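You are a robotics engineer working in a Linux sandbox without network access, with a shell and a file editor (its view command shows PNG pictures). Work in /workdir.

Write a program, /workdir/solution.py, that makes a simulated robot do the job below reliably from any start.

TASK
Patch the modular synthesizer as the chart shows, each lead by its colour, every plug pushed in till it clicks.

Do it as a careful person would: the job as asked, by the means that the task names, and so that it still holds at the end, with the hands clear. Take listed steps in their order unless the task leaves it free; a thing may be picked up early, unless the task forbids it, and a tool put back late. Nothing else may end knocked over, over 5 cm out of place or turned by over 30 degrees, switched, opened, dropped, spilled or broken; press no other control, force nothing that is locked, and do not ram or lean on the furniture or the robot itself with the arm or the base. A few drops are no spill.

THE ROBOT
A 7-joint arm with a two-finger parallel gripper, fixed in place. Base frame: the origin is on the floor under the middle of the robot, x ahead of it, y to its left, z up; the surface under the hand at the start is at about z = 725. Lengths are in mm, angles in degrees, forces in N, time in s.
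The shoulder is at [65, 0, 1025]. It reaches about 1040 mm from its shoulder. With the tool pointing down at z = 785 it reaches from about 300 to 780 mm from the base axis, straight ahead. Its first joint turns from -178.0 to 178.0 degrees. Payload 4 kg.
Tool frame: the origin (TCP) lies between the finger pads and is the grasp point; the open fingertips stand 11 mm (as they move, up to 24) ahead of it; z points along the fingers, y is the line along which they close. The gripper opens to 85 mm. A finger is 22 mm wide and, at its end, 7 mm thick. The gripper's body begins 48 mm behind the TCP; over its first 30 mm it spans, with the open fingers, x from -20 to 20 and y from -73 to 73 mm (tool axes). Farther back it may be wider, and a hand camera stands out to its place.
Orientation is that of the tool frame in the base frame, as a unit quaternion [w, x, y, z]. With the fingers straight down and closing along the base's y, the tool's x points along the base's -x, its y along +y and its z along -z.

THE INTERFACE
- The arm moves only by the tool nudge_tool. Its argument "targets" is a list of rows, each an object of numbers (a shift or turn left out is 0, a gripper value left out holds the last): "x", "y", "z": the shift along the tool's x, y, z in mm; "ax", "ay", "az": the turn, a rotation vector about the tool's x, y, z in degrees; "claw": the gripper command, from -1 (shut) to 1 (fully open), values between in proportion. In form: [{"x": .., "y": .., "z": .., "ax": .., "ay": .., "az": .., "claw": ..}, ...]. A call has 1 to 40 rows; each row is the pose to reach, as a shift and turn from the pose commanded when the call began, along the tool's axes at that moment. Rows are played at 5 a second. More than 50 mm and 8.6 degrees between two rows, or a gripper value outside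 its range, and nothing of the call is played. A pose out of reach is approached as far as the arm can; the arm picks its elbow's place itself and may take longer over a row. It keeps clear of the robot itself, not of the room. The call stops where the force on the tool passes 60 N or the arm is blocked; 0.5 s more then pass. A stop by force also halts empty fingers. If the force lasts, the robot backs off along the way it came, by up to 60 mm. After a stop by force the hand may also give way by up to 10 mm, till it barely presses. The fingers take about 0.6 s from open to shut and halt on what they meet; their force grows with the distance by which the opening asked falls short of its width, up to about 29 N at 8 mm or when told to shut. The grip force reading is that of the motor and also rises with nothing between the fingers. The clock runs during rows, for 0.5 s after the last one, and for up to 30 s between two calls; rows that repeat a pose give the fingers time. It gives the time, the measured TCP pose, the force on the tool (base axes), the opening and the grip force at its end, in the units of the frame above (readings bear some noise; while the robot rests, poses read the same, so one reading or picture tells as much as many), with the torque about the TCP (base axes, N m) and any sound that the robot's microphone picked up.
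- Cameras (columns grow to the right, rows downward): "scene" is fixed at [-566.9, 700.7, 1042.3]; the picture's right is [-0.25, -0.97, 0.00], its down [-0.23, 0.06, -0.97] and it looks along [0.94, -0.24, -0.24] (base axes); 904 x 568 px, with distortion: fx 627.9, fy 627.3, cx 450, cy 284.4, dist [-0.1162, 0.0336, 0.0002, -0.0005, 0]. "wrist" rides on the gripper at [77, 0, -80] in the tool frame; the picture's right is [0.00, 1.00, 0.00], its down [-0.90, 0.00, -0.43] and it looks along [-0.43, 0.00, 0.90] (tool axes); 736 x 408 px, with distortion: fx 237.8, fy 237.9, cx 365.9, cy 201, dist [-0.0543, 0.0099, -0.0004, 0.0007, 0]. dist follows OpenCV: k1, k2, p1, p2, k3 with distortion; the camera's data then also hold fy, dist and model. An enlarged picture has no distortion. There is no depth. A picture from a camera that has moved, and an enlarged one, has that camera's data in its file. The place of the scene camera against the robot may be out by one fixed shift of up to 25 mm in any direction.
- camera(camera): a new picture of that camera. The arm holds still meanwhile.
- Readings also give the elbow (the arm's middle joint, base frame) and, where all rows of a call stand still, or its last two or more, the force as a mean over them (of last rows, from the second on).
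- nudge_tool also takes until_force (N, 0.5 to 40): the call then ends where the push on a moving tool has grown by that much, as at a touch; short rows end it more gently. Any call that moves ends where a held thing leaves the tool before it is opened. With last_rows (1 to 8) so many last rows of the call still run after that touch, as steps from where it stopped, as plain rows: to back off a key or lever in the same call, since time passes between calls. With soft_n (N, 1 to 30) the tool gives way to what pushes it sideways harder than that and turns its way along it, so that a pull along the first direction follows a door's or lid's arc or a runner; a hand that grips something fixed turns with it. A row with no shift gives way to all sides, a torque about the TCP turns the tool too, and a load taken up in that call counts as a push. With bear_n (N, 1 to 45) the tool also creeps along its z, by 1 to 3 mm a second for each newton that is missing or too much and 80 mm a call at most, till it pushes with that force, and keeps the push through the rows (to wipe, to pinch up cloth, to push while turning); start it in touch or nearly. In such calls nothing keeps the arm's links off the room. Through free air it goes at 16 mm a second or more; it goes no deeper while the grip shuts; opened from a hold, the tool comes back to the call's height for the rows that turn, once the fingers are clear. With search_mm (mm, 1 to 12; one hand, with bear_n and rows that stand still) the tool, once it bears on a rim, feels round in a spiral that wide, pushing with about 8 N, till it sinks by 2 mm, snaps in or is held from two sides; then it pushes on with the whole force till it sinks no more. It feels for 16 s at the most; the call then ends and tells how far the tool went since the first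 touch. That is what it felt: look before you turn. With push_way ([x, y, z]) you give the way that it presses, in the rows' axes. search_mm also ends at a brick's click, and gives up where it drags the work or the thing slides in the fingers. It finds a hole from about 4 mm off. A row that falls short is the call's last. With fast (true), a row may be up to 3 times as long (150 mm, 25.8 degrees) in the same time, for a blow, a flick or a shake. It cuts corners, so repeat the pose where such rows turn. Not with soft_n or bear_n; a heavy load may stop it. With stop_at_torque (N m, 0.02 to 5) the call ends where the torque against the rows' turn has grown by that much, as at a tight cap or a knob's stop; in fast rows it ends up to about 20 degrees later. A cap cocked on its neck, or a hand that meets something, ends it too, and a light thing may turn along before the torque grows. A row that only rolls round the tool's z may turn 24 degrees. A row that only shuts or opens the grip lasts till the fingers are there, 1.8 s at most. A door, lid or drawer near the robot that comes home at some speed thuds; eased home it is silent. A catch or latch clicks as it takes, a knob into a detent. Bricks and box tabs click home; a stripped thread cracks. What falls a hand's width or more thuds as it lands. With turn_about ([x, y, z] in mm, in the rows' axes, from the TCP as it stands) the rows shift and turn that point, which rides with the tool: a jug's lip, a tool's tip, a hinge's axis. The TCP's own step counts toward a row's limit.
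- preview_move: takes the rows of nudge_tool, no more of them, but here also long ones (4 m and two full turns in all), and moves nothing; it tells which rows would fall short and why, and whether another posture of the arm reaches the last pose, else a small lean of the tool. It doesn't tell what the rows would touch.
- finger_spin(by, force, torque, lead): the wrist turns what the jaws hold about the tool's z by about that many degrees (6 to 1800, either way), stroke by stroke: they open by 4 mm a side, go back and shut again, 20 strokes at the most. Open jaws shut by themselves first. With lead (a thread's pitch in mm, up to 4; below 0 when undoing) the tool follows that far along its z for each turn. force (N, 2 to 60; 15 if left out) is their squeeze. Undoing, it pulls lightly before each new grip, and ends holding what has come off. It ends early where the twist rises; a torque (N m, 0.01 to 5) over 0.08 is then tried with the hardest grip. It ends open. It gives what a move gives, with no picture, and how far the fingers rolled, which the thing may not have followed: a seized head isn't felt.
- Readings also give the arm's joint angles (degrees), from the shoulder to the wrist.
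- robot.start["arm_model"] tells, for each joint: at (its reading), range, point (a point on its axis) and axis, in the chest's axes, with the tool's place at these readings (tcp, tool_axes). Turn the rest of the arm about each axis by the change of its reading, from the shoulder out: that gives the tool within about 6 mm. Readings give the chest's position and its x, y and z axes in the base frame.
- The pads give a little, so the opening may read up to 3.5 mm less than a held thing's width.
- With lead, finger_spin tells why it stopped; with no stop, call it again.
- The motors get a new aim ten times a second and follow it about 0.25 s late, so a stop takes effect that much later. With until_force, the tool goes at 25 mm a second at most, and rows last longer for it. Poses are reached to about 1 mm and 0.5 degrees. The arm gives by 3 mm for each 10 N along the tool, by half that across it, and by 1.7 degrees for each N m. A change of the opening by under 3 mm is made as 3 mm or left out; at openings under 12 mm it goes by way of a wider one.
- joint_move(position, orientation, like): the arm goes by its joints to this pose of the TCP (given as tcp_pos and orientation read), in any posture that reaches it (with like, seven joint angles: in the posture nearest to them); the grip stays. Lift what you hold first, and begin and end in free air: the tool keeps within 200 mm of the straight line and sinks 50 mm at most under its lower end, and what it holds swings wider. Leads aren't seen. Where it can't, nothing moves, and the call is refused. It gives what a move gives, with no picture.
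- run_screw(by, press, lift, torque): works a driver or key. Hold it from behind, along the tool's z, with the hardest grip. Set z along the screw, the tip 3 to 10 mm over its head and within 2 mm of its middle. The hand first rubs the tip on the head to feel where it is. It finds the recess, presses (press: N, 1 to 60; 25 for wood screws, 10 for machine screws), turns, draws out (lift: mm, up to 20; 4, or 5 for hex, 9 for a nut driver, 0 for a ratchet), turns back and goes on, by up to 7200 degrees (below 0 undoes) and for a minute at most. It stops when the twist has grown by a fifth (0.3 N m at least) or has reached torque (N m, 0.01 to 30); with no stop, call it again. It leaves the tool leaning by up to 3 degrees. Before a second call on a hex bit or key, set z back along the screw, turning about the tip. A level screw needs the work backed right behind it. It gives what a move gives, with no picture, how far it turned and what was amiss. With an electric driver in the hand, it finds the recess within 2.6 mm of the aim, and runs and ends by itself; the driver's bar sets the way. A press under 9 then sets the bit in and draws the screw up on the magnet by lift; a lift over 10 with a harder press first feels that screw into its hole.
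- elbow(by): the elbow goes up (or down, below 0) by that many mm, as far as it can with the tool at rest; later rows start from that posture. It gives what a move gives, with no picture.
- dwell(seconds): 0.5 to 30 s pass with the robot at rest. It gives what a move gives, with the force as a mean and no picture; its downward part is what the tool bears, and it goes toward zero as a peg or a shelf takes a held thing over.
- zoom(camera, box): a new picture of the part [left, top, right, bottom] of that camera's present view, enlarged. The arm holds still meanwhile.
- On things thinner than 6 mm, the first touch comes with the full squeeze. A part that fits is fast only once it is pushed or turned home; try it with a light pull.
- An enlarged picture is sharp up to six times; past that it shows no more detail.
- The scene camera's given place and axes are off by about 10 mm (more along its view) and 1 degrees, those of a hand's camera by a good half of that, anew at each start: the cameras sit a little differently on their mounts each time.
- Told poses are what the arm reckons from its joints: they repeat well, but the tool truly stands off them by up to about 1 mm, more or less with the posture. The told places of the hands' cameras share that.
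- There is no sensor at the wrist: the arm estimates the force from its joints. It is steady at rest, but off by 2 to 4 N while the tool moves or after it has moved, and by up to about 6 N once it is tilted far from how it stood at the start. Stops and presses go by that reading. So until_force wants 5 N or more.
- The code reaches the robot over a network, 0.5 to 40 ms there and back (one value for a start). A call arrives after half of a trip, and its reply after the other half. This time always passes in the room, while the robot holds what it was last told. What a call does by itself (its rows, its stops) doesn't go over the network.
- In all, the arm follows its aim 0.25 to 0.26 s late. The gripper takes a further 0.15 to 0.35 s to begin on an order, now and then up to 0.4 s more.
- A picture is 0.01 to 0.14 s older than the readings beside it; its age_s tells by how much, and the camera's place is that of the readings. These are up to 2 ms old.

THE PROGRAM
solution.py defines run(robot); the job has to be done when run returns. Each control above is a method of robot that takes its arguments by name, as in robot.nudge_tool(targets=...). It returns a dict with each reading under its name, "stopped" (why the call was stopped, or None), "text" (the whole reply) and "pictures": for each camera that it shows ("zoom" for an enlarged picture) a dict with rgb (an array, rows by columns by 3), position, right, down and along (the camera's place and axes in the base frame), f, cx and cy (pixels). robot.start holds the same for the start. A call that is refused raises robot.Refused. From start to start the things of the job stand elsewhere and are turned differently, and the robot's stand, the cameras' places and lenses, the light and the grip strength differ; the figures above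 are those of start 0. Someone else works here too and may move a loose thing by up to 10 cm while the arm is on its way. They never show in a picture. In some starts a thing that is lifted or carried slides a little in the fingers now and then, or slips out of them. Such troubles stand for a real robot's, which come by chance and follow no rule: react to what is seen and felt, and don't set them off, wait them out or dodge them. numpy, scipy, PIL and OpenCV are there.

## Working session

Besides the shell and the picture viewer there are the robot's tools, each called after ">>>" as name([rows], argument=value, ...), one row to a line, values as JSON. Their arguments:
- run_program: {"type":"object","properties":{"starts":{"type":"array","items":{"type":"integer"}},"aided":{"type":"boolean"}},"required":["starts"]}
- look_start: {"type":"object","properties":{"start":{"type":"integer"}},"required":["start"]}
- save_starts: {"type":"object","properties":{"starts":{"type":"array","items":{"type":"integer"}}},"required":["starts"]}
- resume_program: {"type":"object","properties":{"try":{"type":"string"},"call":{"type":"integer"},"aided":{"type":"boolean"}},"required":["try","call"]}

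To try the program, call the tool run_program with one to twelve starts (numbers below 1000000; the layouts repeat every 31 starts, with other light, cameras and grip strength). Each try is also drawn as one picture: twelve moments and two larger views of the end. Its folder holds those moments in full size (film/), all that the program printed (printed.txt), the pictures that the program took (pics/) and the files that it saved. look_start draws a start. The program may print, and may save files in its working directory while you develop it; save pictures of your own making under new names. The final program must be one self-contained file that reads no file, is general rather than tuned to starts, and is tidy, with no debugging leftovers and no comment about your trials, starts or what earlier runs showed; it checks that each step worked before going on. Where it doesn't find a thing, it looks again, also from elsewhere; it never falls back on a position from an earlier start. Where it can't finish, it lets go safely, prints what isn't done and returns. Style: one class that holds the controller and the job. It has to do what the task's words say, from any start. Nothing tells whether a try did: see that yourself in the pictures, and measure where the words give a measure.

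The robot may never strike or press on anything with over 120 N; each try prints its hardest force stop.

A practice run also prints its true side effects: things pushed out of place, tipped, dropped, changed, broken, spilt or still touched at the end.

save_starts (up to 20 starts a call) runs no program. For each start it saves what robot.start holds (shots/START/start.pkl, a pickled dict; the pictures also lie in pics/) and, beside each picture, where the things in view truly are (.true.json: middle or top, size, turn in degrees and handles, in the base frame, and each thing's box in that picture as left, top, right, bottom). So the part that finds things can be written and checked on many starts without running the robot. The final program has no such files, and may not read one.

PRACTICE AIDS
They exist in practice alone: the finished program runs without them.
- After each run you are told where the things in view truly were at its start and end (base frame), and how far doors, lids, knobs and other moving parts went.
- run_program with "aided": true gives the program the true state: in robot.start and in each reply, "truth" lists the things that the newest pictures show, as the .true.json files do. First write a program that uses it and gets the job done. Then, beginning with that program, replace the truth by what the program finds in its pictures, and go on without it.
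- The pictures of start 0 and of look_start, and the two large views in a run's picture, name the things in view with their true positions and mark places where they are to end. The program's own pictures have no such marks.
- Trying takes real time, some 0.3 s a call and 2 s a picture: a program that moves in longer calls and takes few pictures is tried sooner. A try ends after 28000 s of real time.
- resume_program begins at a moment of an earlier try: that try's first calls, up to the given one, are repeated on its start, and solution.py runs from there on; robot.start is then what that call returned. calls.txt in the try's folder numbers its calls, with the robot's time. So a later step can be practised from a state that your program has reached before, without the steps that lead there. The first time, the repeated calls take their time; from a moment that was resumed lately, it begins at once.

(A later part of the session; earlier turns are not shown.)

```bash
cd /workdir && wc -l core.py devrun.py && sed -n 1,420p core.py
```

```text
 1368 core.py
   62 devrun.py
 1430 total
"""Patches a modular synthesizer as its chart shows. Lengths are in mm, forces in N."""
import numpy as np
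import cv2
from scipy.optimize import least_squares
from scipy.spatial.transform import Rotation

UP = np.array([0., 0., 1.])
SWIVELS = np.radians(np.arange(-36, 37, 6.))

# The synthesizer. Its axes: u to the right, v to the back, and up (on the panel: out of the panel).
SLOPE = np.radians(20)
PANEL_OVER_TABLE = 56.
TABLE_HEIGHT = 725.
JACKS = {(c, r): np.array([50 * (c - 2.5), 40. * (1 - r), 0.])
         for c in range(6) for r in range(3) if (c, r) != (0, 2)}
KNOBS = np.array([[50 * (c - 2.5), 68., 6.] for c in range(6)])

# The chart draws the same jacks on a board that leans behind the synthesizer.
CHART_SPOTS = np.array([(55. * (c - 2.5), 72 + 43. * (2 - r), 0.) for c, r in JACKS])
CHART_SIZE = 215., 320.

# A plug, measured from the middle of its barrel toward its tip. Rims are (place, radius).
TIP = 26.
SEATED, DETENT = 14., 7.5
BARREL = np.array([(12, 4.5), (10, 6), (-11, 6), (-12, 5.2)])
PIN = np.array([(TIP, 0.8), (TIP - 2, 1.75)])
SIDE, FRONT, REAR, METAL, POINT, INNER = range(6)
PART_WEIGHTS = np.array([0.7, 1., 1., 1., 1.4, 0.8])
FLANKS = ([(t, 6, SIDE) for t in (-9.5, -6, -2.5, 1, 3.5, 6, 8.5)] + [(t, 1.75, METAL) for t in (17, 19.5, 22)]
          + [(t, 4 + 0.12 * (t + 12), REAR) for t in (-15.5, -18, -20.5)])
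CURVES = ((BARREL, (-50, -35, -20, -10, 10, 20, 35, 50), FRONT), (BARREL, (120, 138, -120, -138), REAR),
          (PIN, (-60, -30, 0, 30, 60), POINT))
STEPS = (-11.5, 5.7, (-45, -22, 0, 22, 45)), (-22, 2.8, (-30, 0, 30))
HUES = {'red': (3, 11), 'orange': (24, 10), 'yellow': (47, 13), 'green': (130, 32), 'blue': (219, 20),
        'purple': (268, 27)}

# What it costs to take a plug at these angles from behind: the steeper, the lower the hand leans over the panel.
STEEPNESS = {30: 0, 35: 4, 40: 14, 45: 28}
# Openings of the fingers.
OPEN, HOLDING = 22., 12.


def unit(v):
    v = np.asarray(v, float)
    return v / np.maximum(np.linalg.norm(v, axis=-1, keepdims=True), 1e-9)


def norm(v):
    return np.linalg.norm(v, axis=-1)


def between(a, b):
    return np.degrees(np.arccos(np.clip(np.sum(unit(a) * unit(b), -1), -1, 1)))


def turn(vector):
    return Rotation.from_rotvec(vector).as_matrix()


def rotvec(matrix):
    return Rotation.from_matrix(matrix).as_rotvec()


def about_z(angle):
    c, s, o = np.cos(angle), np.sin(angle), np.zeros_like(angle)
    return np.stack([c, -s, o, s, c, o, o, o, o + 1], -1).reshape(np.shape(angle) + (3, 3))


def about_y(angle):
    c, s, o = np.cos(angle), np.sin(angle), np.zeros_like(angle)
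    return np.stack([c, o, s, o, o + 1, o, -s, o, c], -1).reshape(np.shape(angle) + (3, 3))


def frame(z, x):
    """Axes with this z, and x as near as can be to the given one."""
    z, x = np.broadcast_arrays(unit(z), x)
    x = unit(x - z * np.sum(x * z, -1, keepdims=True))
    return np.stack([x, np.cross(z, x), z], -1)


def level_axes(yaw):
    back = np.array([np.cos(yaw), np.sin(yaw), 0.])
    return np.column_stack([np.cross(back, UP), back, UP])


def panel_axes(yaw):
    return level_axes(yaw) @ turn([SLOPE, 0, 0])


def project(view, points):
    v = (points - view['eye']) @ view['axes']
    depth = np.maximum(v[..., 2], 1)
    x, y = v[..., 0] / depth, v[..., 1] / depth
    if 'dist' in view:
        k1, k2, p1, p2, k3 = view['dist']
        r = np.minimum(x * x + y * y, 6)
        s = 1 + r * (k1 + r * (k2 + r * k3))
        x, y = (x * s + 2 * p1 * x * y + p2 * (r + 2 * x * x),
                y * s + p1 * (r + 2 * y * y) + 2 * p2 * x * y)
    return np.stack([view['cx'] + view['f'] * x, view['cy'] + view.get('fy', view['f']) * y], -1)


def rays(view, pixels):
    """The lines of sight through pixels, each as long as a unit of depth."""
    matrix = np.array([[view['f'], 0, view['cx']], [0, view.get('fy', view['f']), view['cy']], [0, 0, 1.]])
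    flat = cv2.undistortPoints(np.array(pixels, float).reshape(-1, 1, 2), matrix,
                               np.array(view.get('dist', np.zeros(5)), float))[:, 0]
    return np.column_stack([flat, np.ones(len(flat))]) @ view['axes'].T


def sample(image, view, points, outside=0.):
    uv = project(view, points).astype(np.float32)
    shape = uv.shape[:-1]
    count = int(np.prod(shape))
    width = min(count, 1024)
    flat = np.resize(uv.reshape(-1, 2), (-(-count // width), width, 2))
    values = cv2.remap(image, flat, None, cv2.INTER_LINEAR, borderValue=(outside,) * 4)
    return values.reshape((-1,) + image.shape[2:])[:count].reshape(shape + image.shape[2:])


def sheet(origin, a, b, along_a, along_b):
    return origin + along_a[None, :, None] * a + along_b[:, None, None] * b


def disc(size):
    return cv2.getStructuringElement(cv2.MORPH_ELLIPSE, (size, size))


def fingertip(opening):
    """How far the fingertips stand ahead of the TCP."""
    return 24 - 57 * (1 - np.sqrt(1 - ((opening / 2 - 6.2) / 57) ** 2))


def hand_boxes(opening):
    """The hand as boxes in the tool's axes: [box, low or high corner, axis]."""
    h, t = opening / 2, fingertip(opening)
    paired = [((-11, h, t - 38), (11, h + 7, t)), ((-8, h + 7, t - 45), (8, h + 14, t - 16))]
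    return np.array(paired + [((a[0], -b[1], a[2]), (b[0], -a[1], b[2])) for a, b in paired] + [
        ((-20, -h - 33, t - 65), (20, h + 33, t - 42)), ((-20, -h - 48, t - 80), (20, h + 48, t - 65)),
        ((-20, -70, -100), (20, 70, t - 80)), ((-36, -40, -160), (36, 40, -92)), ((-36, -36, -335), (36, 36, -160)),
        ((20, -15, -110), (94, 15, -79)), ((-53, -18, -115), (-29, 18, -80)), ((32, -48, -157), (75, 48, -135))], float)


def hand_points(opening):
    """Points along the edges of the hand's boxes."""
    points = []
    for low, high in hand_boxes(opening):
        step = 12 + 0.2 * max(-high[2], 0)
        ticks = [np.linspace(a, b, 1 + int(np.ceil((b - a) / step))) for a, b in zip(low, high)]
        grid = np.stack(np.meshgrid(*ticks), -1).reshape(-1, 3)
        points.append(grid[(np.isclose(grid, low) | np.isclose(grid, high)).sum(1) >= 2])
    return np.vstack(points)


def box_distance(offsets):
    """Distance from a convex solid, given the distances from its faces along the last axis."""
    return norm(np.maximum(offsets, 0)) + np.minimum(offsets.max(-1), 0)


class Patcher:
    def __init__(self, robot):
        self.robot = robot
        self.reading = robot.start
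        self.aim = self.pose()
        self.opening = robot.start['opening']
        model = robot.start['arm_model']
        points = np.array(model['point']) @ np.array(robot.start['chest axes']) + robot.start['chest position']
        self.joint_range = np.array(model['range'])
        self.shoulder = np.r_[points[0, :2], points[1, 2]]
        self.links = norm(np.diff([points[1], points[3], points[5], self.aim[0]], axis=0))
        self.flange = np.eye(3)
        self.flange = self.tool_axes(np.array(model['at'])).T @ self.aim[1]
        self.mount_error = np.zeros(6)
        wrist = self.make_view(robot.start['pictures']['wrist'])
        self.lens = {k: wrist[k] for k in ('f', 'fy', 'cx', 'cy', 'dist') if k in wrist}
        self.size = np.array(wrist['rgb'].shape[1::-1], float)
        p, r = self.aim
        self.told_mount = r.T @ (wrist['eye'] - p), r.T @ wrist['axes']
        self.origin = self.yaw = None
        self.chart = np.array([0., 150., 0., np.radians(63)])
        self.patch = {}
        self.plugged = {}
        self.loose = {}
        self.overview = None

    def note(self, *words):  #dev
        pass  #dev

    def show(self, name, view, plugs=(), marks=()):  #dev
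        pass  #dev

    # ---- The arm

    def pose(self):
        w, x, y, z = self.reading['orientation']
        return np.array(self.reading['tcp_pos'], float), Rotation.from_quat([x, y, z, w]).as_matrix()

    def joints(self):
        return np.array(self.reading['joint angles'], float)

    def force(self):
        return np.array(self.reading['wrist_force'], float)

    def tool_axes(self, q):
        q = np.radians(q)
        return (about_z(q[..., 0]) @ about_y(q[..., 1]) @ about_z(-q[..., 2]) @ about_y(q[..., 3])
                @ about_z(-q[..., 4]) @ about_y(q[..., 5]) @ about_z(-q[..., 6]) @ self.flange)

    def postures(self, p, r):
        """For each pose, the joint angles of the postures that reach it, and how cramped each of them is."""
        a, b, c = self.links
        reach = (p - c * r[..., 2] - self.shoulder)[:, None]
        span, line = norm(reach), unit(reach)
        bend = np.arccos(np.clip((span ** 2 - a * a - b * b) / (2 * a * b), -1, 1))
        lift = np.arctan2(b * np.sin(bend), a + b * np.cos(bend))[..., None]
        high = unit(UP - line * line[..., 2:])
        out = np.cos(SWIVELS)[:, None] * high + np.sin(SWIVELS)[:, None] * np.cross(line, high)
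        upper, hinge = np.cos(lift) * line + np.sin(lift) * out, np.cross(out, line)
        q1, q2 = np.arctan2(upper[..., 1], upper[..., 0]), np.arccos(np.clip(upper[..., 2], -1, 1))
        behind = np.cos(q1 - np.arctan2(line[..., 1], line[..., 0])) < -0.3
        q1, q2 = np.where(behind, q1 - np.pi * np.sign(q1), q1), np.where(behind, -q2, q2)
        axes = about_z(q1) @ about_y(q2)
        q3 = np.arctan2(np.sum(hinge * axes[..., 0], -1), np.sum(hinge * axes[..., 1], -1))
        q4 = bend + 0 * q3
        rest = np.swapaxes(axes @ about_z(-q3) @ about_y(q4), -1, -2) @ (r @ self.flange.T)[:, None]
        q = np.degrees(np.concatenate([np.stack([
            q1, q2, q3, q4, -np.arctan2(side * rest[..., 1, 2], side * rest[..., 0, 2]),
            side * np.arccos(np.clip(rest[..., 2, 2], -1, 1)),
            -np.arctan2(side * rest[..., 2, 1], -side * rest[..., 2, 0])], -1) for side in (1, -1)], 1))
        room = (np.minimum(q - self.joint_range[:, 0], self.joint_range[:, 1] - q) * [1, 2, 1, 3, .6, 2, .7]).min(-1)
        return q, np.where(room < 3, np.inf, np.maximum(30 - room, 0) + 0.05 * np.abs(q[..., [4, 6]]).sum(-1)
                           + 0.3 * np.abs(np.degrees(np.tile(SWIVELS, 2))))

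    def posture(self, p, r, near):
        """For each pose, the best posture to go to from the joint angles near, and its cost."""
        q, cost = self.postures(p, r)
        cost = cost + 0.08 * norm((q - near) * [1, 1, 1, 1, 1, 1, 0.7])
        best = cost.argmin(1)
        return q[np.arange(len(q)), best], cost.min(1)

    def rows(self, poses, step, swing):
        """Poses along straight lines through the given ones, from the commanded pose on."""
        out = []
        p0, r0 = self.aim
        for p, r in poses:
            w = rotvec(r0.T @ r)
            n = int(np.ceil(max(1, norm(p - p0) / step, np.degrees(norm(w)) / swing)))
            out += [(p0 + (p - p0) * i / n, r0 @ turn(w * i / n)) for i in range(1, n + 1)]
            p0, r0 = p, r
        return out

    def relative(self, poses):
        p0, r0 = self.aim
        keys = 'x', 'y', 'z', 'ax', 'ay', 'az'
        return [dict(zip(keys, map(float, np.r_[r0.T @ (p - p0), np.degrees(rotvec(r0.T @ r))])))
                for p, r in poses]

    def in_reach(self, poses):
        try:
            text = self.robot.preview_move(targets=self.relative(poses))['text']
        except self.robot.Refused as refusal:
            self.note('preview refused', refusal)
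            return False
        if 'fall short' in text: self.note('   preview', len(poses), text[:200])
        return 'fall short' not in text

    def move(self, *poses, step=40., swing=8., settle=0, **options):
        """Goes through the poses; tells whether the arm got to the last without being stopped."""
        path = self.rows(poses, step, swing) + [poses[-1]] * settle
        for i in range(0, len(path), 21):
            part = path[i:i + 21]
            self.reading = self.robot.nudge_tool(targets=self.relative(part), **options)
            self.aim = part[-1]
            if self.reading['stopped'] or self.off(self.aim) > 15:
                self.note('   move ended', str(self.reading['stopped'])[:90], self.off(self.aim), self.force(), self.joints())
                self.aim = self.pose()
                return False
        return True

    def shift(self, by, **options):
        return self.move((self.aim[0] + by, self.aim[1]), **options)

    def off(self, pose):
        p, r = self.pose()
        return norm(p - pose[0]) + 150 * norm(rotvec(r.T @ pose[1]))

    def fingers(self, opening):
        self.opening = max(opening, HOLDING)
        self.reading = self.robot.nudge_tool(targets=[{'claw': float(np.clip(opening / 42.5 - 1, -1, 1))}])
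        return self.reading['opening']

    def raise_elbow(self):
        """Swings the elbow back to the top, if it has drifted to one side."""
        p, r = self.pose()
        line = unit(p - self.links[2] * r[:, 2] - self.shoulder)
        elbow = np.array(self.reading['elbow']) - self.shoulder
        if between(np.cross(line, elbow), np.cross(line, UP)) > 28:
            before, t = self.joints(), self.reading['t']  #dev
            try:
                self.reading = self.robot.elbow(by=300.)
            except self.robot.Refused:
                pass
            self.note('elbow', before, self.joints(), self.reading['t'] - t, self.off(self.aim))

    def jump(self, p, r, q):
        """Goes to a pose by the joints, which also unwinds the arm."""
        x, y, z, w = Rotation.from_matrix(r).as_quat()
        try:
            self.reading = self.robot.joint_move(position=[float(v) for v in p], like=[float(v) for v in q],
                                                 orientation=[float(v) for v in (w, x, y, z)])
        except self.robot.Refused as refusal:
            self.note('jump refused', refusal)
            return False
        arrived = self.off((p, r)) < 15
        self.aim = (p, r) if arrived else self.pose()
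        return arrived

    # ---- What stands in the hand's way

    def on_panel(self, local):
        return self.origin + np.asarray(local, float) @ panel_axes(self.yaw).T

    def on_table(self, local):
        return self.origin - UP * PANEL_OVER_TABLE + np.asarray(local, float) @ level_axes(self.yaw).T

    def table_place(self, points):
        return (points - self.origin + UP * PANEL_OVER_TABLE) @ level_axes(self.yaw)

    def normal(self):
        return panel_axes(self.yaw)[:, 2]

    def support(self, points):
        """Distance from the table and the synthesizer's case."""
        u, v, w = np.moveaxis(self.table_place(points), -1, 0)
        over = (points - self.origin) @ self.normal() - 4 * (np.abs(u) > 148)
        return np.minimum(w, box_distance(np.stack([np.abs(u) - 162, np.maximum(-65 - v, v - 100), over], -1)))

    def chart_frame(self, chart):
        """The middle of the chart's foot and its axes, for its shift along u and v, its turn and its slope."""
        return self.on_table([chart[0], chart[1], 0]), level_axes(self.yaw + chart[2]) @ turn([chart[3], 0, 0])

    def chart_distance(self, points):
        foot, axes = self.chart_frame(self.chart)
        across, along, ahead = np.moveaxis((points - foot) @ axes, -1, 0)
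        return box_distance(np.stack([np.abs(across) - CHART_SIZE[0], along - CHART_SIZE[1], ahead - 3], -1))

    def clearance(self, points):
        """Distance from all that is hard: the supports, the knobs, the chart, and the ends of the bench."""
        u, v, w = np.moveaxis(self.table_place(points), -1, 0)
        across, along, over = np.moveaxis((points - self.origin) @ panel_axes(self.yaw), -1, 0)
        column = np.clip(np.round(across / 50 + 2.5), 0, 5) * 50 - 125
        knobs = box_distance(np.stack([np.hypot(across - column, along - KNOBS[0, 1]) - 10, over - 15], -1))
        return np.minimum.reduce([self.support(points), knobs, self.chart_distance(points), 548 - u - 0.12 * np.abs(v),
                                  np.maximum(u + 430, w - 70)])

    def room(self, p, r, opening):
        """For each pose, how clear of hard things the hand is; parts far from the fingertips want a margin."""
        points = hand_points(opening)
        margin = np.clip(0.05 * (norm(points - [0, 0, 24]) - 30), 0, 12)
        room = (self.clearance(p[:, None] + points @ np.swapaxes(r, 1, 2)) - margin).min(1)
        if self.plugged:
            plugs = self.on_panel([JACKS[j] + [0, 0, h] for j in self.plugged for h in (10, 20, 28)])
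            room = np.minimum(room, self.gaps(p, r, opening, plugs).min(1) - 7)
        return room

    @staticmethod
    def gaps(p, r, opening, points):
        """Distances of points from the hand: [pose, point]."""
        local = ((points - p[:, None]) @ r).astype(np.float32)
        gaps = np.full(local.shape[:2], np.inf, np.float32)
        for low, high in hand_boxes(opening).astype(np.float32):
            gaps = np.minimum(gaps, box_distance(np.maximum(low - local, local - high)))
        return gaps

    def brushing(self, p, r, opening):
        """For each pose, a cost for pushing into the cables that rise from the plugs on the panel."""
        if not self.plugged:
            return np.zeros(len(p))
        heights = np.array([42., 56, 70, 85, 100])
        points = self.on_panel([JACKS[j] + [0, 0, h] for j in self.plugged for h in heights])
        weights = np.tile((42 / heights) ** 2, len(self.plugged))
        return np.clip(8 - self.gaps(p, r, opening, points), 0, 25) @ weights

    def over_cables(self, p, r, opening):
        """For each pose, how far the hand reaches down into the space where the plugged cables arch."""
        if not self.plugged:
            return np.zeros(len(p))
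        u, v, w = np.moveaxis(self.table_place(p[:, None] + hand_points(opening) @ np.swapaxes(r, 1, 2)), -1, 0)
        depth = np.minimum.reduce([210 - np.abs(u), v + 150, 150 - v, 170 - w])
        return np.maximum(depth, 0).max(1)

    # ---- Ways through the air

    def route(self, start, near, goal, posture, opening):
        """Poses that lead up from start, across and down to goal, turning as the joints would; None if none do."""
        (p0, r0), (p1, r1) = start, goal
        count = int(np.clip(max(np.abs(posture - near).max() / 22, norm(p1 - p0) / 70), 1, 8)) + 1
        t = np.linspace(0, 1, count + 1)
        r = self.tool_axes(near + t[:, None] * (posture - near))
        r = r @ turn((1 - t[:, None]) * rotvec(r[0].T @ r0) + t[:, None] * rotvec(r[-1].T @ r1))
        least = min(self.room(np.array([p0, p1]), np.array([r0, r1]), opening).min() - 1, 20)
        best, lowest = None, np.inf
        for rise in (-1000, 0, 50, 100, 160, 230):
            p = p0 + t[:, None] * (p1 - p0)
            p[:, 2] = np.maximum(p[:, 2], max(p0[2], p1[2]) + rise)
            all_p, all_r = np.vstack([p, (p0 + p[0]) / 2, (p1 + p[-1]) / 2]), np.concatenate([r, [r0, r1]])
            if self.room(all_p, all_r, opening).min() < least or np.isinf(self.postures(p, r)[1].min(1)).any():
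                continue
            cost = self.over_cables(p, r, opening).mean() * norm(p1 - p0) / 100 + 0.05 * max(rise, -20)
            if cost < lowest:
                best, lowest = list(zip(p, r)) + [goal], cost
        return best and [pose for pose, before in zip(best, [start] + best)
                         if norm(pose[0] - before[0]) + norm(rotvec(before[1].T @ pose[1])) > 1e-3] or None

    def go_to_best(self, p, r, cost, tries=6):
        """Goes to the cheapest of these poses that the arm can get to."""
        for unwound in (False, True):
            self.raise_elbow()
            q, travel = self.posture(p, r, self.joints())
            total = cost + travel + np.where(self.room(p, r, self.opening) > 15, 0, np.inf)
```

```bash
cd /workdir && sed -n 420,860p core.py
```

```text
            total = cost + travel + np.where(self.room(p, r, self.opening) > 15, 0, np.inf)
            for _ in range(tries):
                k = total.argmin()
                if np.isinf(total[k]):
                    break
                if self.off((p[k], r[k])) < 6:
                    return True
                path = self.route(self.aim, self.joints(), (p[k], r[k]), q[k], self.opening)
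                if path and self.in_reach(path) and self.move(*path, settle=1):
                    self.note('went', q[k], self.joints(), self.reading['t'])
                    return True
                total = total + 40 * (norm(q - q[k]) < 45)
                total[k] = np.inf
            if unwound or not self.unwind():
                break
        return False

    def unwind(self):
        """Brings the empty hand high up and the arm into an easy posture."""
        self.note('UNWIND', self.joints())
        self.shift(UP * np.clip(330 - self.table_place(self.aim[0])[2], 0, 250))
        heading = unit((self.origin - self.shoulder) * [1, 1, 0])
        for side in (1, -1):
            p = self.shoulder * [1, 1, 0] + 430 * heading + UP * (self.on_table([0, 0, 400])[2])
            r = frame(-UP, side * np.cross(UP, heading))
            q, cost = self.postures(p[None], r[None])
            if self.jump(p, r, q[0, (cost[0] + np.abs(q[0, :, 4])).argmin()]):
                return True
        return False

    # ---- The cameras

    def make_view(self, picture, on_hand=True):
        view = {k: picture[k] for k in ('rgb', 'f', 'fy', 'cx', 'cy', 'dist') if k in picture}
        u, _, vt = np.linalg.svd(np.column_stack([picture['right'], picture['down'], picture['along']]))
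        view['told'] = np.array(picture['position'], float), u @ vt
        return self.corrected(view, self.mount_error * on_hand)

    @staticmethod
    def corrected(view, error):
        eye, axes = view['told']
        return dict(view, eye=eye + axes @ error[:3], axes=axes @ turn(error[3:]))

    def camera_at(self, p, r):
        told = p + r @ self.told_mount[0], r @ self.told_mount[1]
        return self.corrected(dict(self.lens, told=told), self.mount_error)

    def picture(self):
        return self.make_view(self.robot.camera(camera='wrist')['pictures']['wrist'])

    def close_up(self, point, half_width):
        camera = self.camera_at(*self.pose())
        depth = max((point - camera['eye']) @ camera['axes'][:, 2], 30)
        half = self.size / 2 * np.clip(camera['f'] * half_width / depth / (self.size[0] / 2), 1 / 6, 0.9)
        middle = np.clip(project(camera, point), half, self.size - half)
        box = [int(round(v)) for v in np.r_[middle - half, middle + half]]
        return self.make_view(self.robot.zoom(camera='wrist', box=box)['pictures']['zoom'])

    def look_at(self, target, distance, liking=None, tilts=(0, 18, 34), above=14.):
        """Brings the hand camera to where it sees target, clear of the fingers.

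        liking gives a cost for the directions from the target to the camera and for the tool's axes.
        """
        tilt, around, roll = np.radians([(t, a, s) for t in tilts for a in range(0, 360, 45 if t else 360)
                                         for s in range(0, 360, 30)]).T
        towards = np.column_stack([np.sin(tilt) * np.cos(around), np.sin(tilt) * np.sin(around), np.cos(tilt)])
        towards = towards @ level_axes(self.yaw).T
        sight = frame(-towards, np.column_stack([np.cos(roll), np.sin(roll), 0 * roll]) @ level_axes(self.yaw).T)
        r = sight @ turn([-np.radians(above), 0, 0]) @ self.told_mount[1].T
        p = target + distance * towards - r @ self.told_mount[0]
        blocked = self.clearance(target + towards[:, None] * np.linspace(25, 200, 8)[:, None]).min(1) < 5
        cost = (0.2 * np.degrees(tilt) + 100 * blocked + 0.5 * self.over_cables(p, r, self.opening)
                + (liking(towards, r) if liking else 0))
        return self.go_to_best(p, r, cost)

    # ---- Finding the synthesizer

    def search_panel(self, view, heights):
        """The score, middle and heading with which the pattern of jacks and knobs best fits a picture."""
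        grey = view['rgb'].astype(np.float32).mean(2)
        ground = cv2.morphologyEx(grey, cv2.MORPH_CLOSE, disc(17))
        dark = np.minimum(cv2.GaussianBlur((ground - grey) / (ground + 10), (0, 0), 1.3), 0.35)
        dull = (1 - cv2.GaussianBlur(grey, (0, 0), 1.3) / (ground + 1)
                + np.clip(0.5 - ground / np.percentile(grey, 98), 0, 1)).astype(np.float32)
        marks = np.vstack([list(JACKS.values()), KNOBS])
        blank = np.array([(50 * (c - 2), v, 0) for c in range(5) for v in (-40, 0, 40, 68)]
                         + [(-125, -40, 0)] * 3 + [(u, v, 0) for u in (-143, 143) for v in (0, 40)], float)
        points = np.vstack([marks, blank])
        kinds = [(round(z, 1), i < len(marks)) for i, z in enumerate((points @ panel_axes(0).T)[:, 2])]
        cell, rim = 3., 60
        xs, ys = np.arange(-300, 1000, cell), np.arange(-950, 950, cell)
        best = (-1,)
        for height in heights:
            planes = {}
            for z, marked in set(kinds):
                grid = sheet(UP * (height + z), np.eye(3)[0], np.eye(3)[1], xs, ys)
                planes[z, marked] = (sample(dark, view, grid) / len(marks) if marked
                                     else -sample(dull, view, grid, 0.1) / len(blank))
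            for yaw in np.radians(np.arange(-90, 91, 2.)):
                shifts = np.round((points @ panel_axes(yaw).T)[:, :2] / cell).astype(int)
                score = np.zeros((len(ys) - 2 * rim, len(xs) - 2 * rim), np.float32)
                for (i, j), kind in zip(shifts, kinds):
                    score += planes[kind][rim + j:len(ys) - rim + j, rim + i:len(xs) - rim + i]
                j, i = np.unravel_index(score.argmax(), score.shape)
                if score[j, i] > best[0]:
                    best = score[j, i], np.array([xs[i + rim], ys[j + rim], height]), yaw
        return best

    def find_rings(self, view, reach, jacks=JACKS, least=0.6):
        """Where the printed rings round the jacks lie in the picture: {jack: (column, row)}."""
        cell = 0.25
        ticks = np.arange(-8, 8.01, cell)
        radius = np.hypot(*np.meshgrid(ticks, ticks))
        pattern = cv2.GaussianBlur(((radius < 4.3) | (radius > 6.5)).astype(np.float32), (0, 0), 1.2)
        mask = ((radius > 4.7) & (radius < 7.9)).astype(np.float32)
        grey = np.log(view['rgb'].astype(np.float32).mean(2) + 12)
        ticks = np.arange(-8 - reach, 8.01 + reach, cell)
        u, v, _ = panel_axes(self.yaw).T
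        found = {}
        for jack in jacks:
            middle = self.on_panel(JACKS[jack])
            patch = sample(grey, view, sheet(middle, u, v, ticks, ticks), -1)
            if np.mean(patch < 0) > 0.3:
                continue
            match = np.nan_to_num(cv2.matchTemplate(patch, pattern, cv2.TM_CCOEFF_NORMED, mask=mask), posinf=0)
            j, i = np.unravel_index(match.argmax(), match.shape)
            if match[j, i] < least or not (0 < i < len(match) - 1 and 0 < j < len(match) - 1):
                continue
            offset = [k + 0.5 * (a - c) / (a - 2 * b + c - 1e-9) for k, (a, b, c)
                      in ((i, match[j, i - 1:i + 2]), (j, match[j - 1:j + 2, i]))]
            du, dv = np.array(offset) * cell - reach
            found[jack] = project(view, middle + du * u + dv * v)
        return found

    def fit_panel(self, sightings):
        """Fits the panel's place and the hand camera's mount to the rings seen from several poses."""
        def residuals(x):
            out = [(x[2:3] - TABLE_HEIGHT - PANEL_OVER_TABLE) / 2, x[4:7] / [6, 6, 12], x[7:10] / 0.012]
            for k, (view, rings) in enumerate(sightings):
                slack = x[10 + 6 * k:16 + 6 * k]
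                points = x[:3] + np.array([JACKS[j] for j in rings]) @ panel_axes(x[3]).T
                seen = project(self.corrected(view, x[4:10] + slack), points)
                out += [(seen - np.array(list(rings.values()))).ravel() / 0.3, slack[:3] / 0.5, slack[3:] / 0.002]
            return np.concatenate(out)

        x = np.r_[self.origin, self.yaw, self.mount_error, np.zeros(6 * len(sightings))]
        scale = np.r_[1, 1, 1, 0.005, [1, 1, 1, 0.005, 0.005, 0.005] * (len(sightings) + 1)]
        x = least_squares(residuals, x, x_scale=scale).x
        fit = least_squares(residuals, x, x_scale=scale, loss='soft_l1', f_scale=2)
        self.origin, self.yaw, self.mount_error = fit.x[:3], fit.x[3], fit.x[4:10]
        self.note('panel', len(sightings[-1][1]), np.median(np.abs(fit.fun)), self.origin, np.degrees(self.yaw), self.mount_error[:3], self.joints())
        return np.median(np.abs(fit.fun))

    def find_synthesizer(self):
        height = TABLE_HEIGHT + PANEL_OVER_TABLE
        scene = self.make_view(self.robot.start['pictures']['scene'], False)
        _, self.origin, self.yaw = self.search_panel(scene, height + np.arange(-30, 31, 10.))
        self.origin[2] = height
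        self.look_at(self.origin, 300)
        _, self.origin, self.yaw = self.search_panel(self.picture(), height + np.arange(-10, 21, 10.))
        sightings = []
        axes = level_axes(self.yaw)
        first = np.sign(self.aim[1][:, 0] @ axes[:, 0])
        for towards, side, distance in (((0, -.3, 1), 1, 260), ((.6, -.2, 1), 1, 220), ((0, -.7, 1), 1, 220),
                                        ((0, -.3, 1), -1, 260), ((-.6, -.2, 1), -1, 220)):
            self.look_at(self.origin, distance, lambda t, r: between(t, axes @ (towards * np.array([first, 1, 1])))
                         + 0.7 * between(r[..., 0], axes @ [side * first, 0.1, 0]))
            view = self.close_up(self.origin, 170)
            rings = self.find_rings(view, 14 if len(sightings) < 2 else 8)
            if len(rings) >= 5:
                sightings.append((view, rings))
                error = self.fit_panel(sightings)
        return len(sightings) >= 3 and error < 1

    # ---- Reading the chart

    def chart_spots(self, view):
        """Where the chart's drawn jacks lie in the picture, or None."""
        foot, axes = self.chart_frame(self.chart)
        grid = sheet(foot, axes[:, 0], axes[:, 1], np.arange(-270., 270), np.arange(10., 250))
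        flat = cv2.GaussianBlur(np.log(sample(view['rgb'], view, grid).astype(np.float32) + 10), (0, 0), 0.6)
        edges = ((cv2.Sobel(flat, -1, 1, 0) + 1j * cv2.Sobel(flat, -1, 0, 1)) ** 2).sum(2)
        edges = cv2.GaussianBlur(np.dstack([edges.real, edges.imag]).astype(np.float32), (0, 0), 0.8)
        edges /= norm(edges)[..., None] + 0.1
        x, y = np.meshgrid(np.arange(-10, 11), np.arange(-10, 11))
        ring = np.exp(-((np.hypot(x, y) - 7.2) / 1.8) ** 2 + 2j * np.arctan2(y, x))
        round_ = cv2.filter2D(edges[..., 0], -1, ring.real) + cv2.filter2D(edges[..., 1], -1, ring.imag)
        j, i = np.nonzero((round_ == cv2.dilate(round_, disc(21))) & (round_ > 0.25 * np.abs(ring).sum()))
        order = np.argsort(-round_[j, i])[:30]
        found, places = (i + 1j * j)[order], grid[j, i][order]
        spots = CHART_SPOTS[:, 0] + 1j * CHART_SPOTS[:, 1]
        guesses = [a + (b - a) / 110 * (spots - spot) for a in found for b in found for spot in spots
                   if abs((b - a) / 110 - 1) < 0.3]
        if not guesses:
            return None
        misses = np.abs(np.array(guesses)[..., None] - found)
        misses = misses[np.minimum(misses.min(2), 14).sum(1).argmin()]
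        seen, matched = project(view, places[misses.argmin(1)]), misses.min(1) < 14

        def drawn(chart):
            foot, axes = self.chart_frame(chart)
            return project(view, foot + CHART_SPOTS @ axes.T)

        chart = least_squares(lambda chart: (drawn(chart) - seen)[matched].ravel(), self.chart,
                              x_scale=[1, 1, 0.005, 0.005], loss='soft_l1').x
        spots = drawn(chart)
        apart = norm(spots[:, None] - project(view, places)).min(1) / norm(spots[0] - spots[1])
        self.note('chart', chart[:2], np.degrees(chart[2:]), np.sort(apart)[-4:])
        if apart.max() > 0.12:
            return None
        self.chart = chart
        return spots

    def chart_leads(self, view):
        """{colour: its two jacks} as the chart shows in this picture, or None if it can't be made out."""
        if self.chart_spots(view) is None:
            return None
        foot, axes = self.chart_frame(self.chart)
        circle = np.array([(np.cos(a), np.sin(a), 0) for a in np.arange(12) * np.pi / 6])
        leads = {}
        for jack, spot in zip(JACKS, CHART_SPOTS):
            middle, inner, paper = (sample(view['rgb'], view, foot + (spot + radius * circle) @ axes.T) + 1.
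                                    for radius in (1, 3, 13))
            rgb = np.median(np.vstack([middle, inner]), 0) / np.median(paper, 0)
            hue, saturation, _ = cv2.cvtColor(np.float32([[rgb]]), cv2.COLOR_RGB2HSV)[0, 0]
            if saturation > 0.3:
                colour = min(HUES, key=lambda c: abs((hue - HUES[c][0] + 180) % 360 - 180))
                leads.setdefault(colour, []).append(jack)
            elif middle.mean() > 0.97 * np.median(paper, 0).mean():
                leads.setdefault('white', []).append(jack)
        self.note('chart leads', leads)
        return leads if leads and all(len(jacks) == 2 for jacks in leads.values()) else None

    def read_chart(self):
        """Reads the chart from several places, till two readings agree."""
        readings = []
        for u, v, distance in ((0, -.7, 370), (-.3, -.6, 400), (.3, -.6, 400), (0, -.4, 340), (0, -1, 300), (0, -.3, 430)):
            foot, axes = self.chart_frame(self.chart)
            middle = foot + axes @ CHART_SPOTS.mean(0)
            towards = level_axes(self.yaw) @ [u, v, 1]
            self.look_at(middle, distance, lambda t, r: between(t, towards), tilts=(18, 34, 45), above=17)
            view = self.close_up(middle, 330)
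            self.show('chart', view)
            leads = self.chart_leads(view)
            if leads and leads in readings:
                self.patch = leads
                return True
            readings.append(leads)
        self.patch = max(filter(None, readings), key=len, default={})
        return bool(self.patch)

    # ---- Plugs in pictures

    @staticmethod
    def balanced(rgb):
        """The picture without its colour cast."""
        some = rgb[::6, ::6].reshape(-1, 3) + 1.
        some = some[(some.mean(1) > 50) & (some.max(1) < 252)]
        chroma, white = some / some.mean(1, keepdims=True), np.array([1.05, 1, 0.95])
        for tolerance in (0.25, 0.12, 0.06):
            grey = np.abs(chroma / white - 1).max(1, initial=0) < tolerance
            if grey.sum() > 50:
                white = np.median(chroma[grey], 0)
        return cv2.GaussianBlur((rgb / white / 255).astype(np.float32), (0, 0), 0.6)

    def tint(self, view, colour):
        """How much each pixel looks like a lead of this colour, from 0 to 1."""
        if 'hsv' not in view:
            rgb = self.balanced(view['rgb'])
            view['hsv'], view['light'] = cv2.cvtColor(rgb, cv2.COLOR_RGB2HSV), np.log(rgb.mean(2) + 0.05)
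        if colour not in view:
            hue, saturation, value = np.moveaxis(view['hsv'], 2, 0)
            if colour == 'white':
                distance = max(self.table_place(view['eye'])[2], 100)
                shrink = min(1, distance / view['f'] / 0.8)
                small = cv2.resize(view['light'], None, fx=shrink, fy=shrink, interpolation=cv2.INTER_AREA)
                size = int(34 * view['f'] * shrink / distance) | 1
                ground = cv2.medianBlur(np.uint8(np.clip(small * 75 + 230, 0, 255)), size) / 75 - 230 / 75
                rise = view['light'] - cv2.resize(ground, view['light'].shape[::-1])
                like = np.clip((rise - 0.04) / 0.1, 0, 1) * np.clip((0.24 - saturation) / 0.08, 0, 1)
            else:
                middle, width = HUES[colour]
                apart = np.abs((hue - middle + 180) % 360 - 180)
                chroma = saturation * value
                like = (np.clip((saturation - 0.17) / 0.2, 0, 1) * np.clip((1.15 - apart / width) / 0.3, 0, 1)
                        * np.clip((chroma - 0.025) / 0.03, 0, 1))
                like = np.minimum(like, np.clip(2 * chroma / (cv2.dilate(chroma * like, disc(7)) + 1e-3) - 0.5, 0, 1))
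            view[colour] = like.astype(np.float32)
        return view[colour]

    @staticmethod
    def outline(middles, ways, eye):
        """Points on the edges of plugs seen from eye, their outward normals, and the part that each lies on."""
        ray = unit(middles - eye)
        side = unit(np.cross(ways, ray))
        ahead, across = np.cross(ray, side), np.cross(ways, side)
        cos, sin = np.sum(ways * ray, 1)[:, None], np.sum(ways * ahead, 1)[:, None]
        t, r, part = np.array([(t, s * r, part) for t, r, part in FLANKS for s in (1, -1)]).T
        points = [t[:, None] * ways[:, None] + r[:, None] * side[:, None]]
        normals, parts = [np.sign(r)[:, None] * side[:, None]], [part]
        for rims, angles, part in CURVES:
            a, b = np.cos(np.radians(angles)), np.sin(np.radians(angles))
            flat = np.maximum(np.hypot(b, a * cos), 1e-6)
            outermost = np.argmax((a * sin)[..., None] * rims[:, 0] + flat[..., None] * rims[:, 1], -1)
            t, r = np.moveaxis(rims[outermost], -1, 0)
            points.append(t[..., None] * ways[:, None] + (r * b / flat)[..., None] * side[:, None]
                          + (r * a * np.sum(across * ahead, 1)[:, None] / flat)[..., None] * across[:, None])
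            normals.append(a[:, None] * ahead[:, None] + b[:, None] * side[:, None])
            parts.append(np.full(len(angles), part))
        for t, r, angles in STEPS:
            a, b = np.cos(np.radians(angles))[:, None], np.sin(np.radians(angles))[:, None]
            points.append(t * ways[:, None] + r * (b * side[:, None] + a * across[:, None]))
            normals.append(unit(a * ahead[:, None] + b * (cos * side)[:, None]))
            parts.append(np.full(len(angles), INNER))
        return middles[:, None] + np.concatenate(points, 1), np.concatenate(normals, 1), np.concatenate(parts)

    def edge_match(self, view, middles, ways, gap):
        """For each point of the plugs' outlines, how clear an edge runs along there, up to 1."""
        if ('edges', gap) not in view:
            width = max(0.8, 0.6 * gap * view['f'] / norm(middles.mean(0) - view['eye']))
            rgb = cv2.GaussianBlur(view['rgb'].astype(np.float32), (0, 0), width)
            slope = (cv2.Sobel(rgb, -1, 1, 0) + 1j * cv2.Sobel(rgb, -1, 0, 1)) * 0.3 * width
            field = (slope ** 2).mean(2) / (rgb.mean(2) + 25) ** 2
            field /= np.abs(field) + 0.12 ** 2
            view['edges', gap] = np.dstack([field.real, field.imag]).astype(np.float32)
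        points, normals, parts = self.outline(middles, ways, view['eye'])
        out = (project(view, points + 0.5 * normals) - project(view, points)) @ [1, 1j] + 1e-9
        return ((sample(view['edges', gap], view, points) @ [1, 1j]) * np.abs(out) ** 2 / out ** 2).real, parts

    def colour_match(self, view, colour, middles, ways, gap):
        """How well the colour fills the plugs' outlines and ends at them."""
        if (colour, gap) not in view:
            scale = view['f'] / norm(middles.mean(0) - view['eye'])
            view[colour, gap] = cv2.GaussianBlur(self.tint(view, colour), (0, 0), max(0.5, 0.7 * gap * scale))
        points, normals, parts = self.outline(middles, ways, view['eye'])
        body = np.isin(parts, (SIDE, FRONT, REAR))
        points, normals = points[:, body], normals[:, body]
        step = sample(view[colour, gap], view, points - gap * normals) - sample(view[colour, gap], view, points + gap * normals)
        inner = middles[:, None] + np.array([7, 2, -3, -8, -16, -21])[:, None] * ways[:, None]
        return 0.8 * step.mean(1) / 0.85 + 0.2 * sample(view[colour, gap], view, inner).mean(1)

    def plug_match(self, view, colour, middles, ways, gap):
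        """How well plugs at these places show in a picture; gap is the width over which edges are judged."""
        edges, parts = self.edge_match(view, middles, ways, gap)
        shape = edges @ PART_WEIGHTS[parts.astype(int)] / PART_WEIGHTS[parts.astype(int)].sum()
        if colour is None:
            return shape
        share = 0.3 if colour == 'white' else 0.55
        return (1 - share) * shape + share * self.colour_match(view, colour, middles, ways, gap)

    def trace_plug(self, view, middle, way, shifts, tilts, reaches=(1.2, 0.8, 0.5, 0.5)):
        """Draws a plug's outline onto the nearest edges; the rows of shifts and tilts are the doubts in its place.

        Gives the middle, the way, and the share of the outline that then lies on edges.
        """
        if 'smooth' not in view:
            view['smooth'] = cv2.GaussianBlur(view['rgb'].astype(np.float32), (0, 0), 1.)
        moves = np.zeros((len(shifts) + len(tilts), 2, 3))
        moves[:len(shifts), 0], moves[len(shifts):, 1] = shifts, tilts
        x = np.zeros(len(moves))
        pixel = norm(middle - view['eye']) / view['f']
        for reach in reaches:
            places = np.tensordot(x + np.vstack([0 * x, 0.02 * np.eye(len(x))]), moves, 1) + [middle, way]
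            points, normals, parts = self.outline(places[:, 0], unit(places[:, 1]), view['eye'])
            ticks = np.arange(-reach - 1.5 * pixel, reach + 1.6 * pixel, pixel / 2)
            along = np.cross(normals[0], unit(middle - view['eye']))
            grid = (points[0][:, None, None] + ticks[:, None, None] * normals[0][:, None, None]
                    + np.array([-0.3, 0, 0.3])[:, None] * along[:, None, None])
            profile = sample(view['smooth'], view, grid).mean(2)
            slope = norm(profile[:, 2:] - profile[:, :-2]) / (profile.mean((1, 2))[:, None] + 25)
            peak = (slope[:, 1:-1] >= slope[:, 2:]) & (slope[:, 1:-1] >= slope[:, :-2])
            k = np.argmax(peak * np.sqrt(slope[:, 1:-1]) * np.exp(-0.5 * (ticks[2:-2] / reach) ** 2), 1)
            a, b, c = (slope[np.arange(len(k)), k + i] for i in range(3))
            offset = ticks[k + 2] + pixel / 4 * np.clip((a - c) / (a - 2 * b + c - 1e-9), -1, 1)
            clear = peak.any(1) * b ** 2 / (b ** 2 + 0.035 ** 2)
            pixels = project(view, points)
            out = (project(view, points[0] + 0.1 * normals[0]) - pixels[0]) * 10
            jacobian = np.sum((pixels[1:] - pixels[0]) * out, -1).T / 0.02 / np.sum(out * out, -1)[:, None]
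            doubt = np.where(parts == INNER, 0.5, 0.05 + 0.4 * pixel + 0.12 * (reach - 0.5))
            step = 0 * x
            for _ in range(5):
                weight = clear / (doubt ** 2 + (offset - jacobian @ step) ** 2) / 2
                step = np.linalg.solve((jacobian.T * weight) @ jacobian + np.eye(len(x)), jacobian.T @ (weight * offset) - x)
            x += step
        on_edge = clear * np.exp(-0.5 * ((offset - jacobian @ step) / (1.5 * doubt)) ** 2)
        middle, way = np.tensordot(x, moves, 1) + [middle, way]
        return middle, unit(way), np.average(on_edge, weights=PART_WEIGHTS[parts.astype(int)])

    def unrest(self, middles, ways):
        """A cost for plugs that would be sunk into their support, and a slight one for those that float."""
        ends = self.support(middles[:, None] + np.array([-11, 10])[:, None] * ways[:, None]) - 6
        return 0.03 * np.maximum(-ends - 0.5, 0).sum(1) + 0.02 * np.tanh(np.abs(ends) / 4).sum(1)

    def fit_plug(self, views, colour, middle, way, shifts, tilts):
        """Moves a loose plug to where it fits the pictures; the rows of shifts and tilts span the search."""
        random = np.random.default_rng(0)
        mean, spread = np.zeros(5), np.eye(5)

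        def place(x):
            return middle + x[..., :3] @ shifts, unit(way + x[..., 3:] @ tilts)

        for gap in (2., 1.2, 0.7):
            spread = spread + np.eye(5) * (0.12 * gap) ** 2
            for _ in range(3):
                x = np.vstack([mean, random.multivariate_normal(mean, spread, 220)])
                score = np.mean([self.plug_match(v, colour, *place(x), gap) for v in views], 0)
                order = np.argsort(self.unrest(*place(x)) - score)[:22]
                weights = np.linspace(1, 0.1, len(order))
                moved = x[order] - mean
                spread = 0.25 * spread + 0.75 * (moved.T * weights) @ moved / weights.sum()
                mean = weights @ x[order] / weights.sum()
        return place(mean)

    def search_plug(self, views, colour, middles):
        """The loose plug that best fits the pictures, sought in every direction from these places."""
        k = np.arange(260) + 0.5
        z, around = np.r_[1 - k / 130, np.zeros(40)], np.r_[k * 2.39996, np.arange(40) * np.pi / 20]
        ways = np.column_stack([np.sqrt(1 - z * z) * np.cos(around), np.sqrt(1 - z * z) * np.sin(around), z])
        places = (middles[:, None, None] + np.array([-5, 0, 5])[:, None, None] * ways).reshape(-1, 3)
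        ways = np.tile(ways, (3 * len(middles), 1))
        score = np.mean([self.plug_match(v, colour, places, ways, 2.) for v in views], 0) - self.unrest(places, ways)
        fits = []
        for _ in range(2):
            k = score.argmax()
            score[ways @ ways[k] > 0.5] = -np.inf
            fits.append(self.refit_plug(views, colour, places[k], ways[k], 2.))
        return max(fits, key=lambda fit: fit[2].mean() - self.unrest(fit[0][None], fit[1][None])[0])

    def refit_plug(self, views, colour, middle, way, spread):
        """Middle and way of a loose plug near the given ones, and how well it shows in each picture."""
        sight = frame(middle - views[0]['eye'], views[0]['axes'][:, 0]).T
        tilts = frame(way, np.roll(way, 1) + 0.3)[:, :2].T
        middle, way = self.fit_plug(views, colour, middle, way, spread * sight * [[1], [1], [2]], 0.08 * spread * tilts)
        tilts = frame(way, np.roll(way, 1) + 0.3)[:, :2].T
        depth, tilt = (0.8, 0.03) if len(views) > 1 else (3, 0.06)
        fits = [self.trace_plug(v, middle, way, sight * [[1], [1], [depth]], tilt * tilts) for v in views]
        match = [np.sqrt(share * max(self.plug_match(v, colour, m[None], w[None], 0.7)[0], 0))
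                 for v, (m, w, share) in zip(views, fits)]
        return fits[0][0], fits[0][1], np.array(match)

    def hand_mask(self, view):
```

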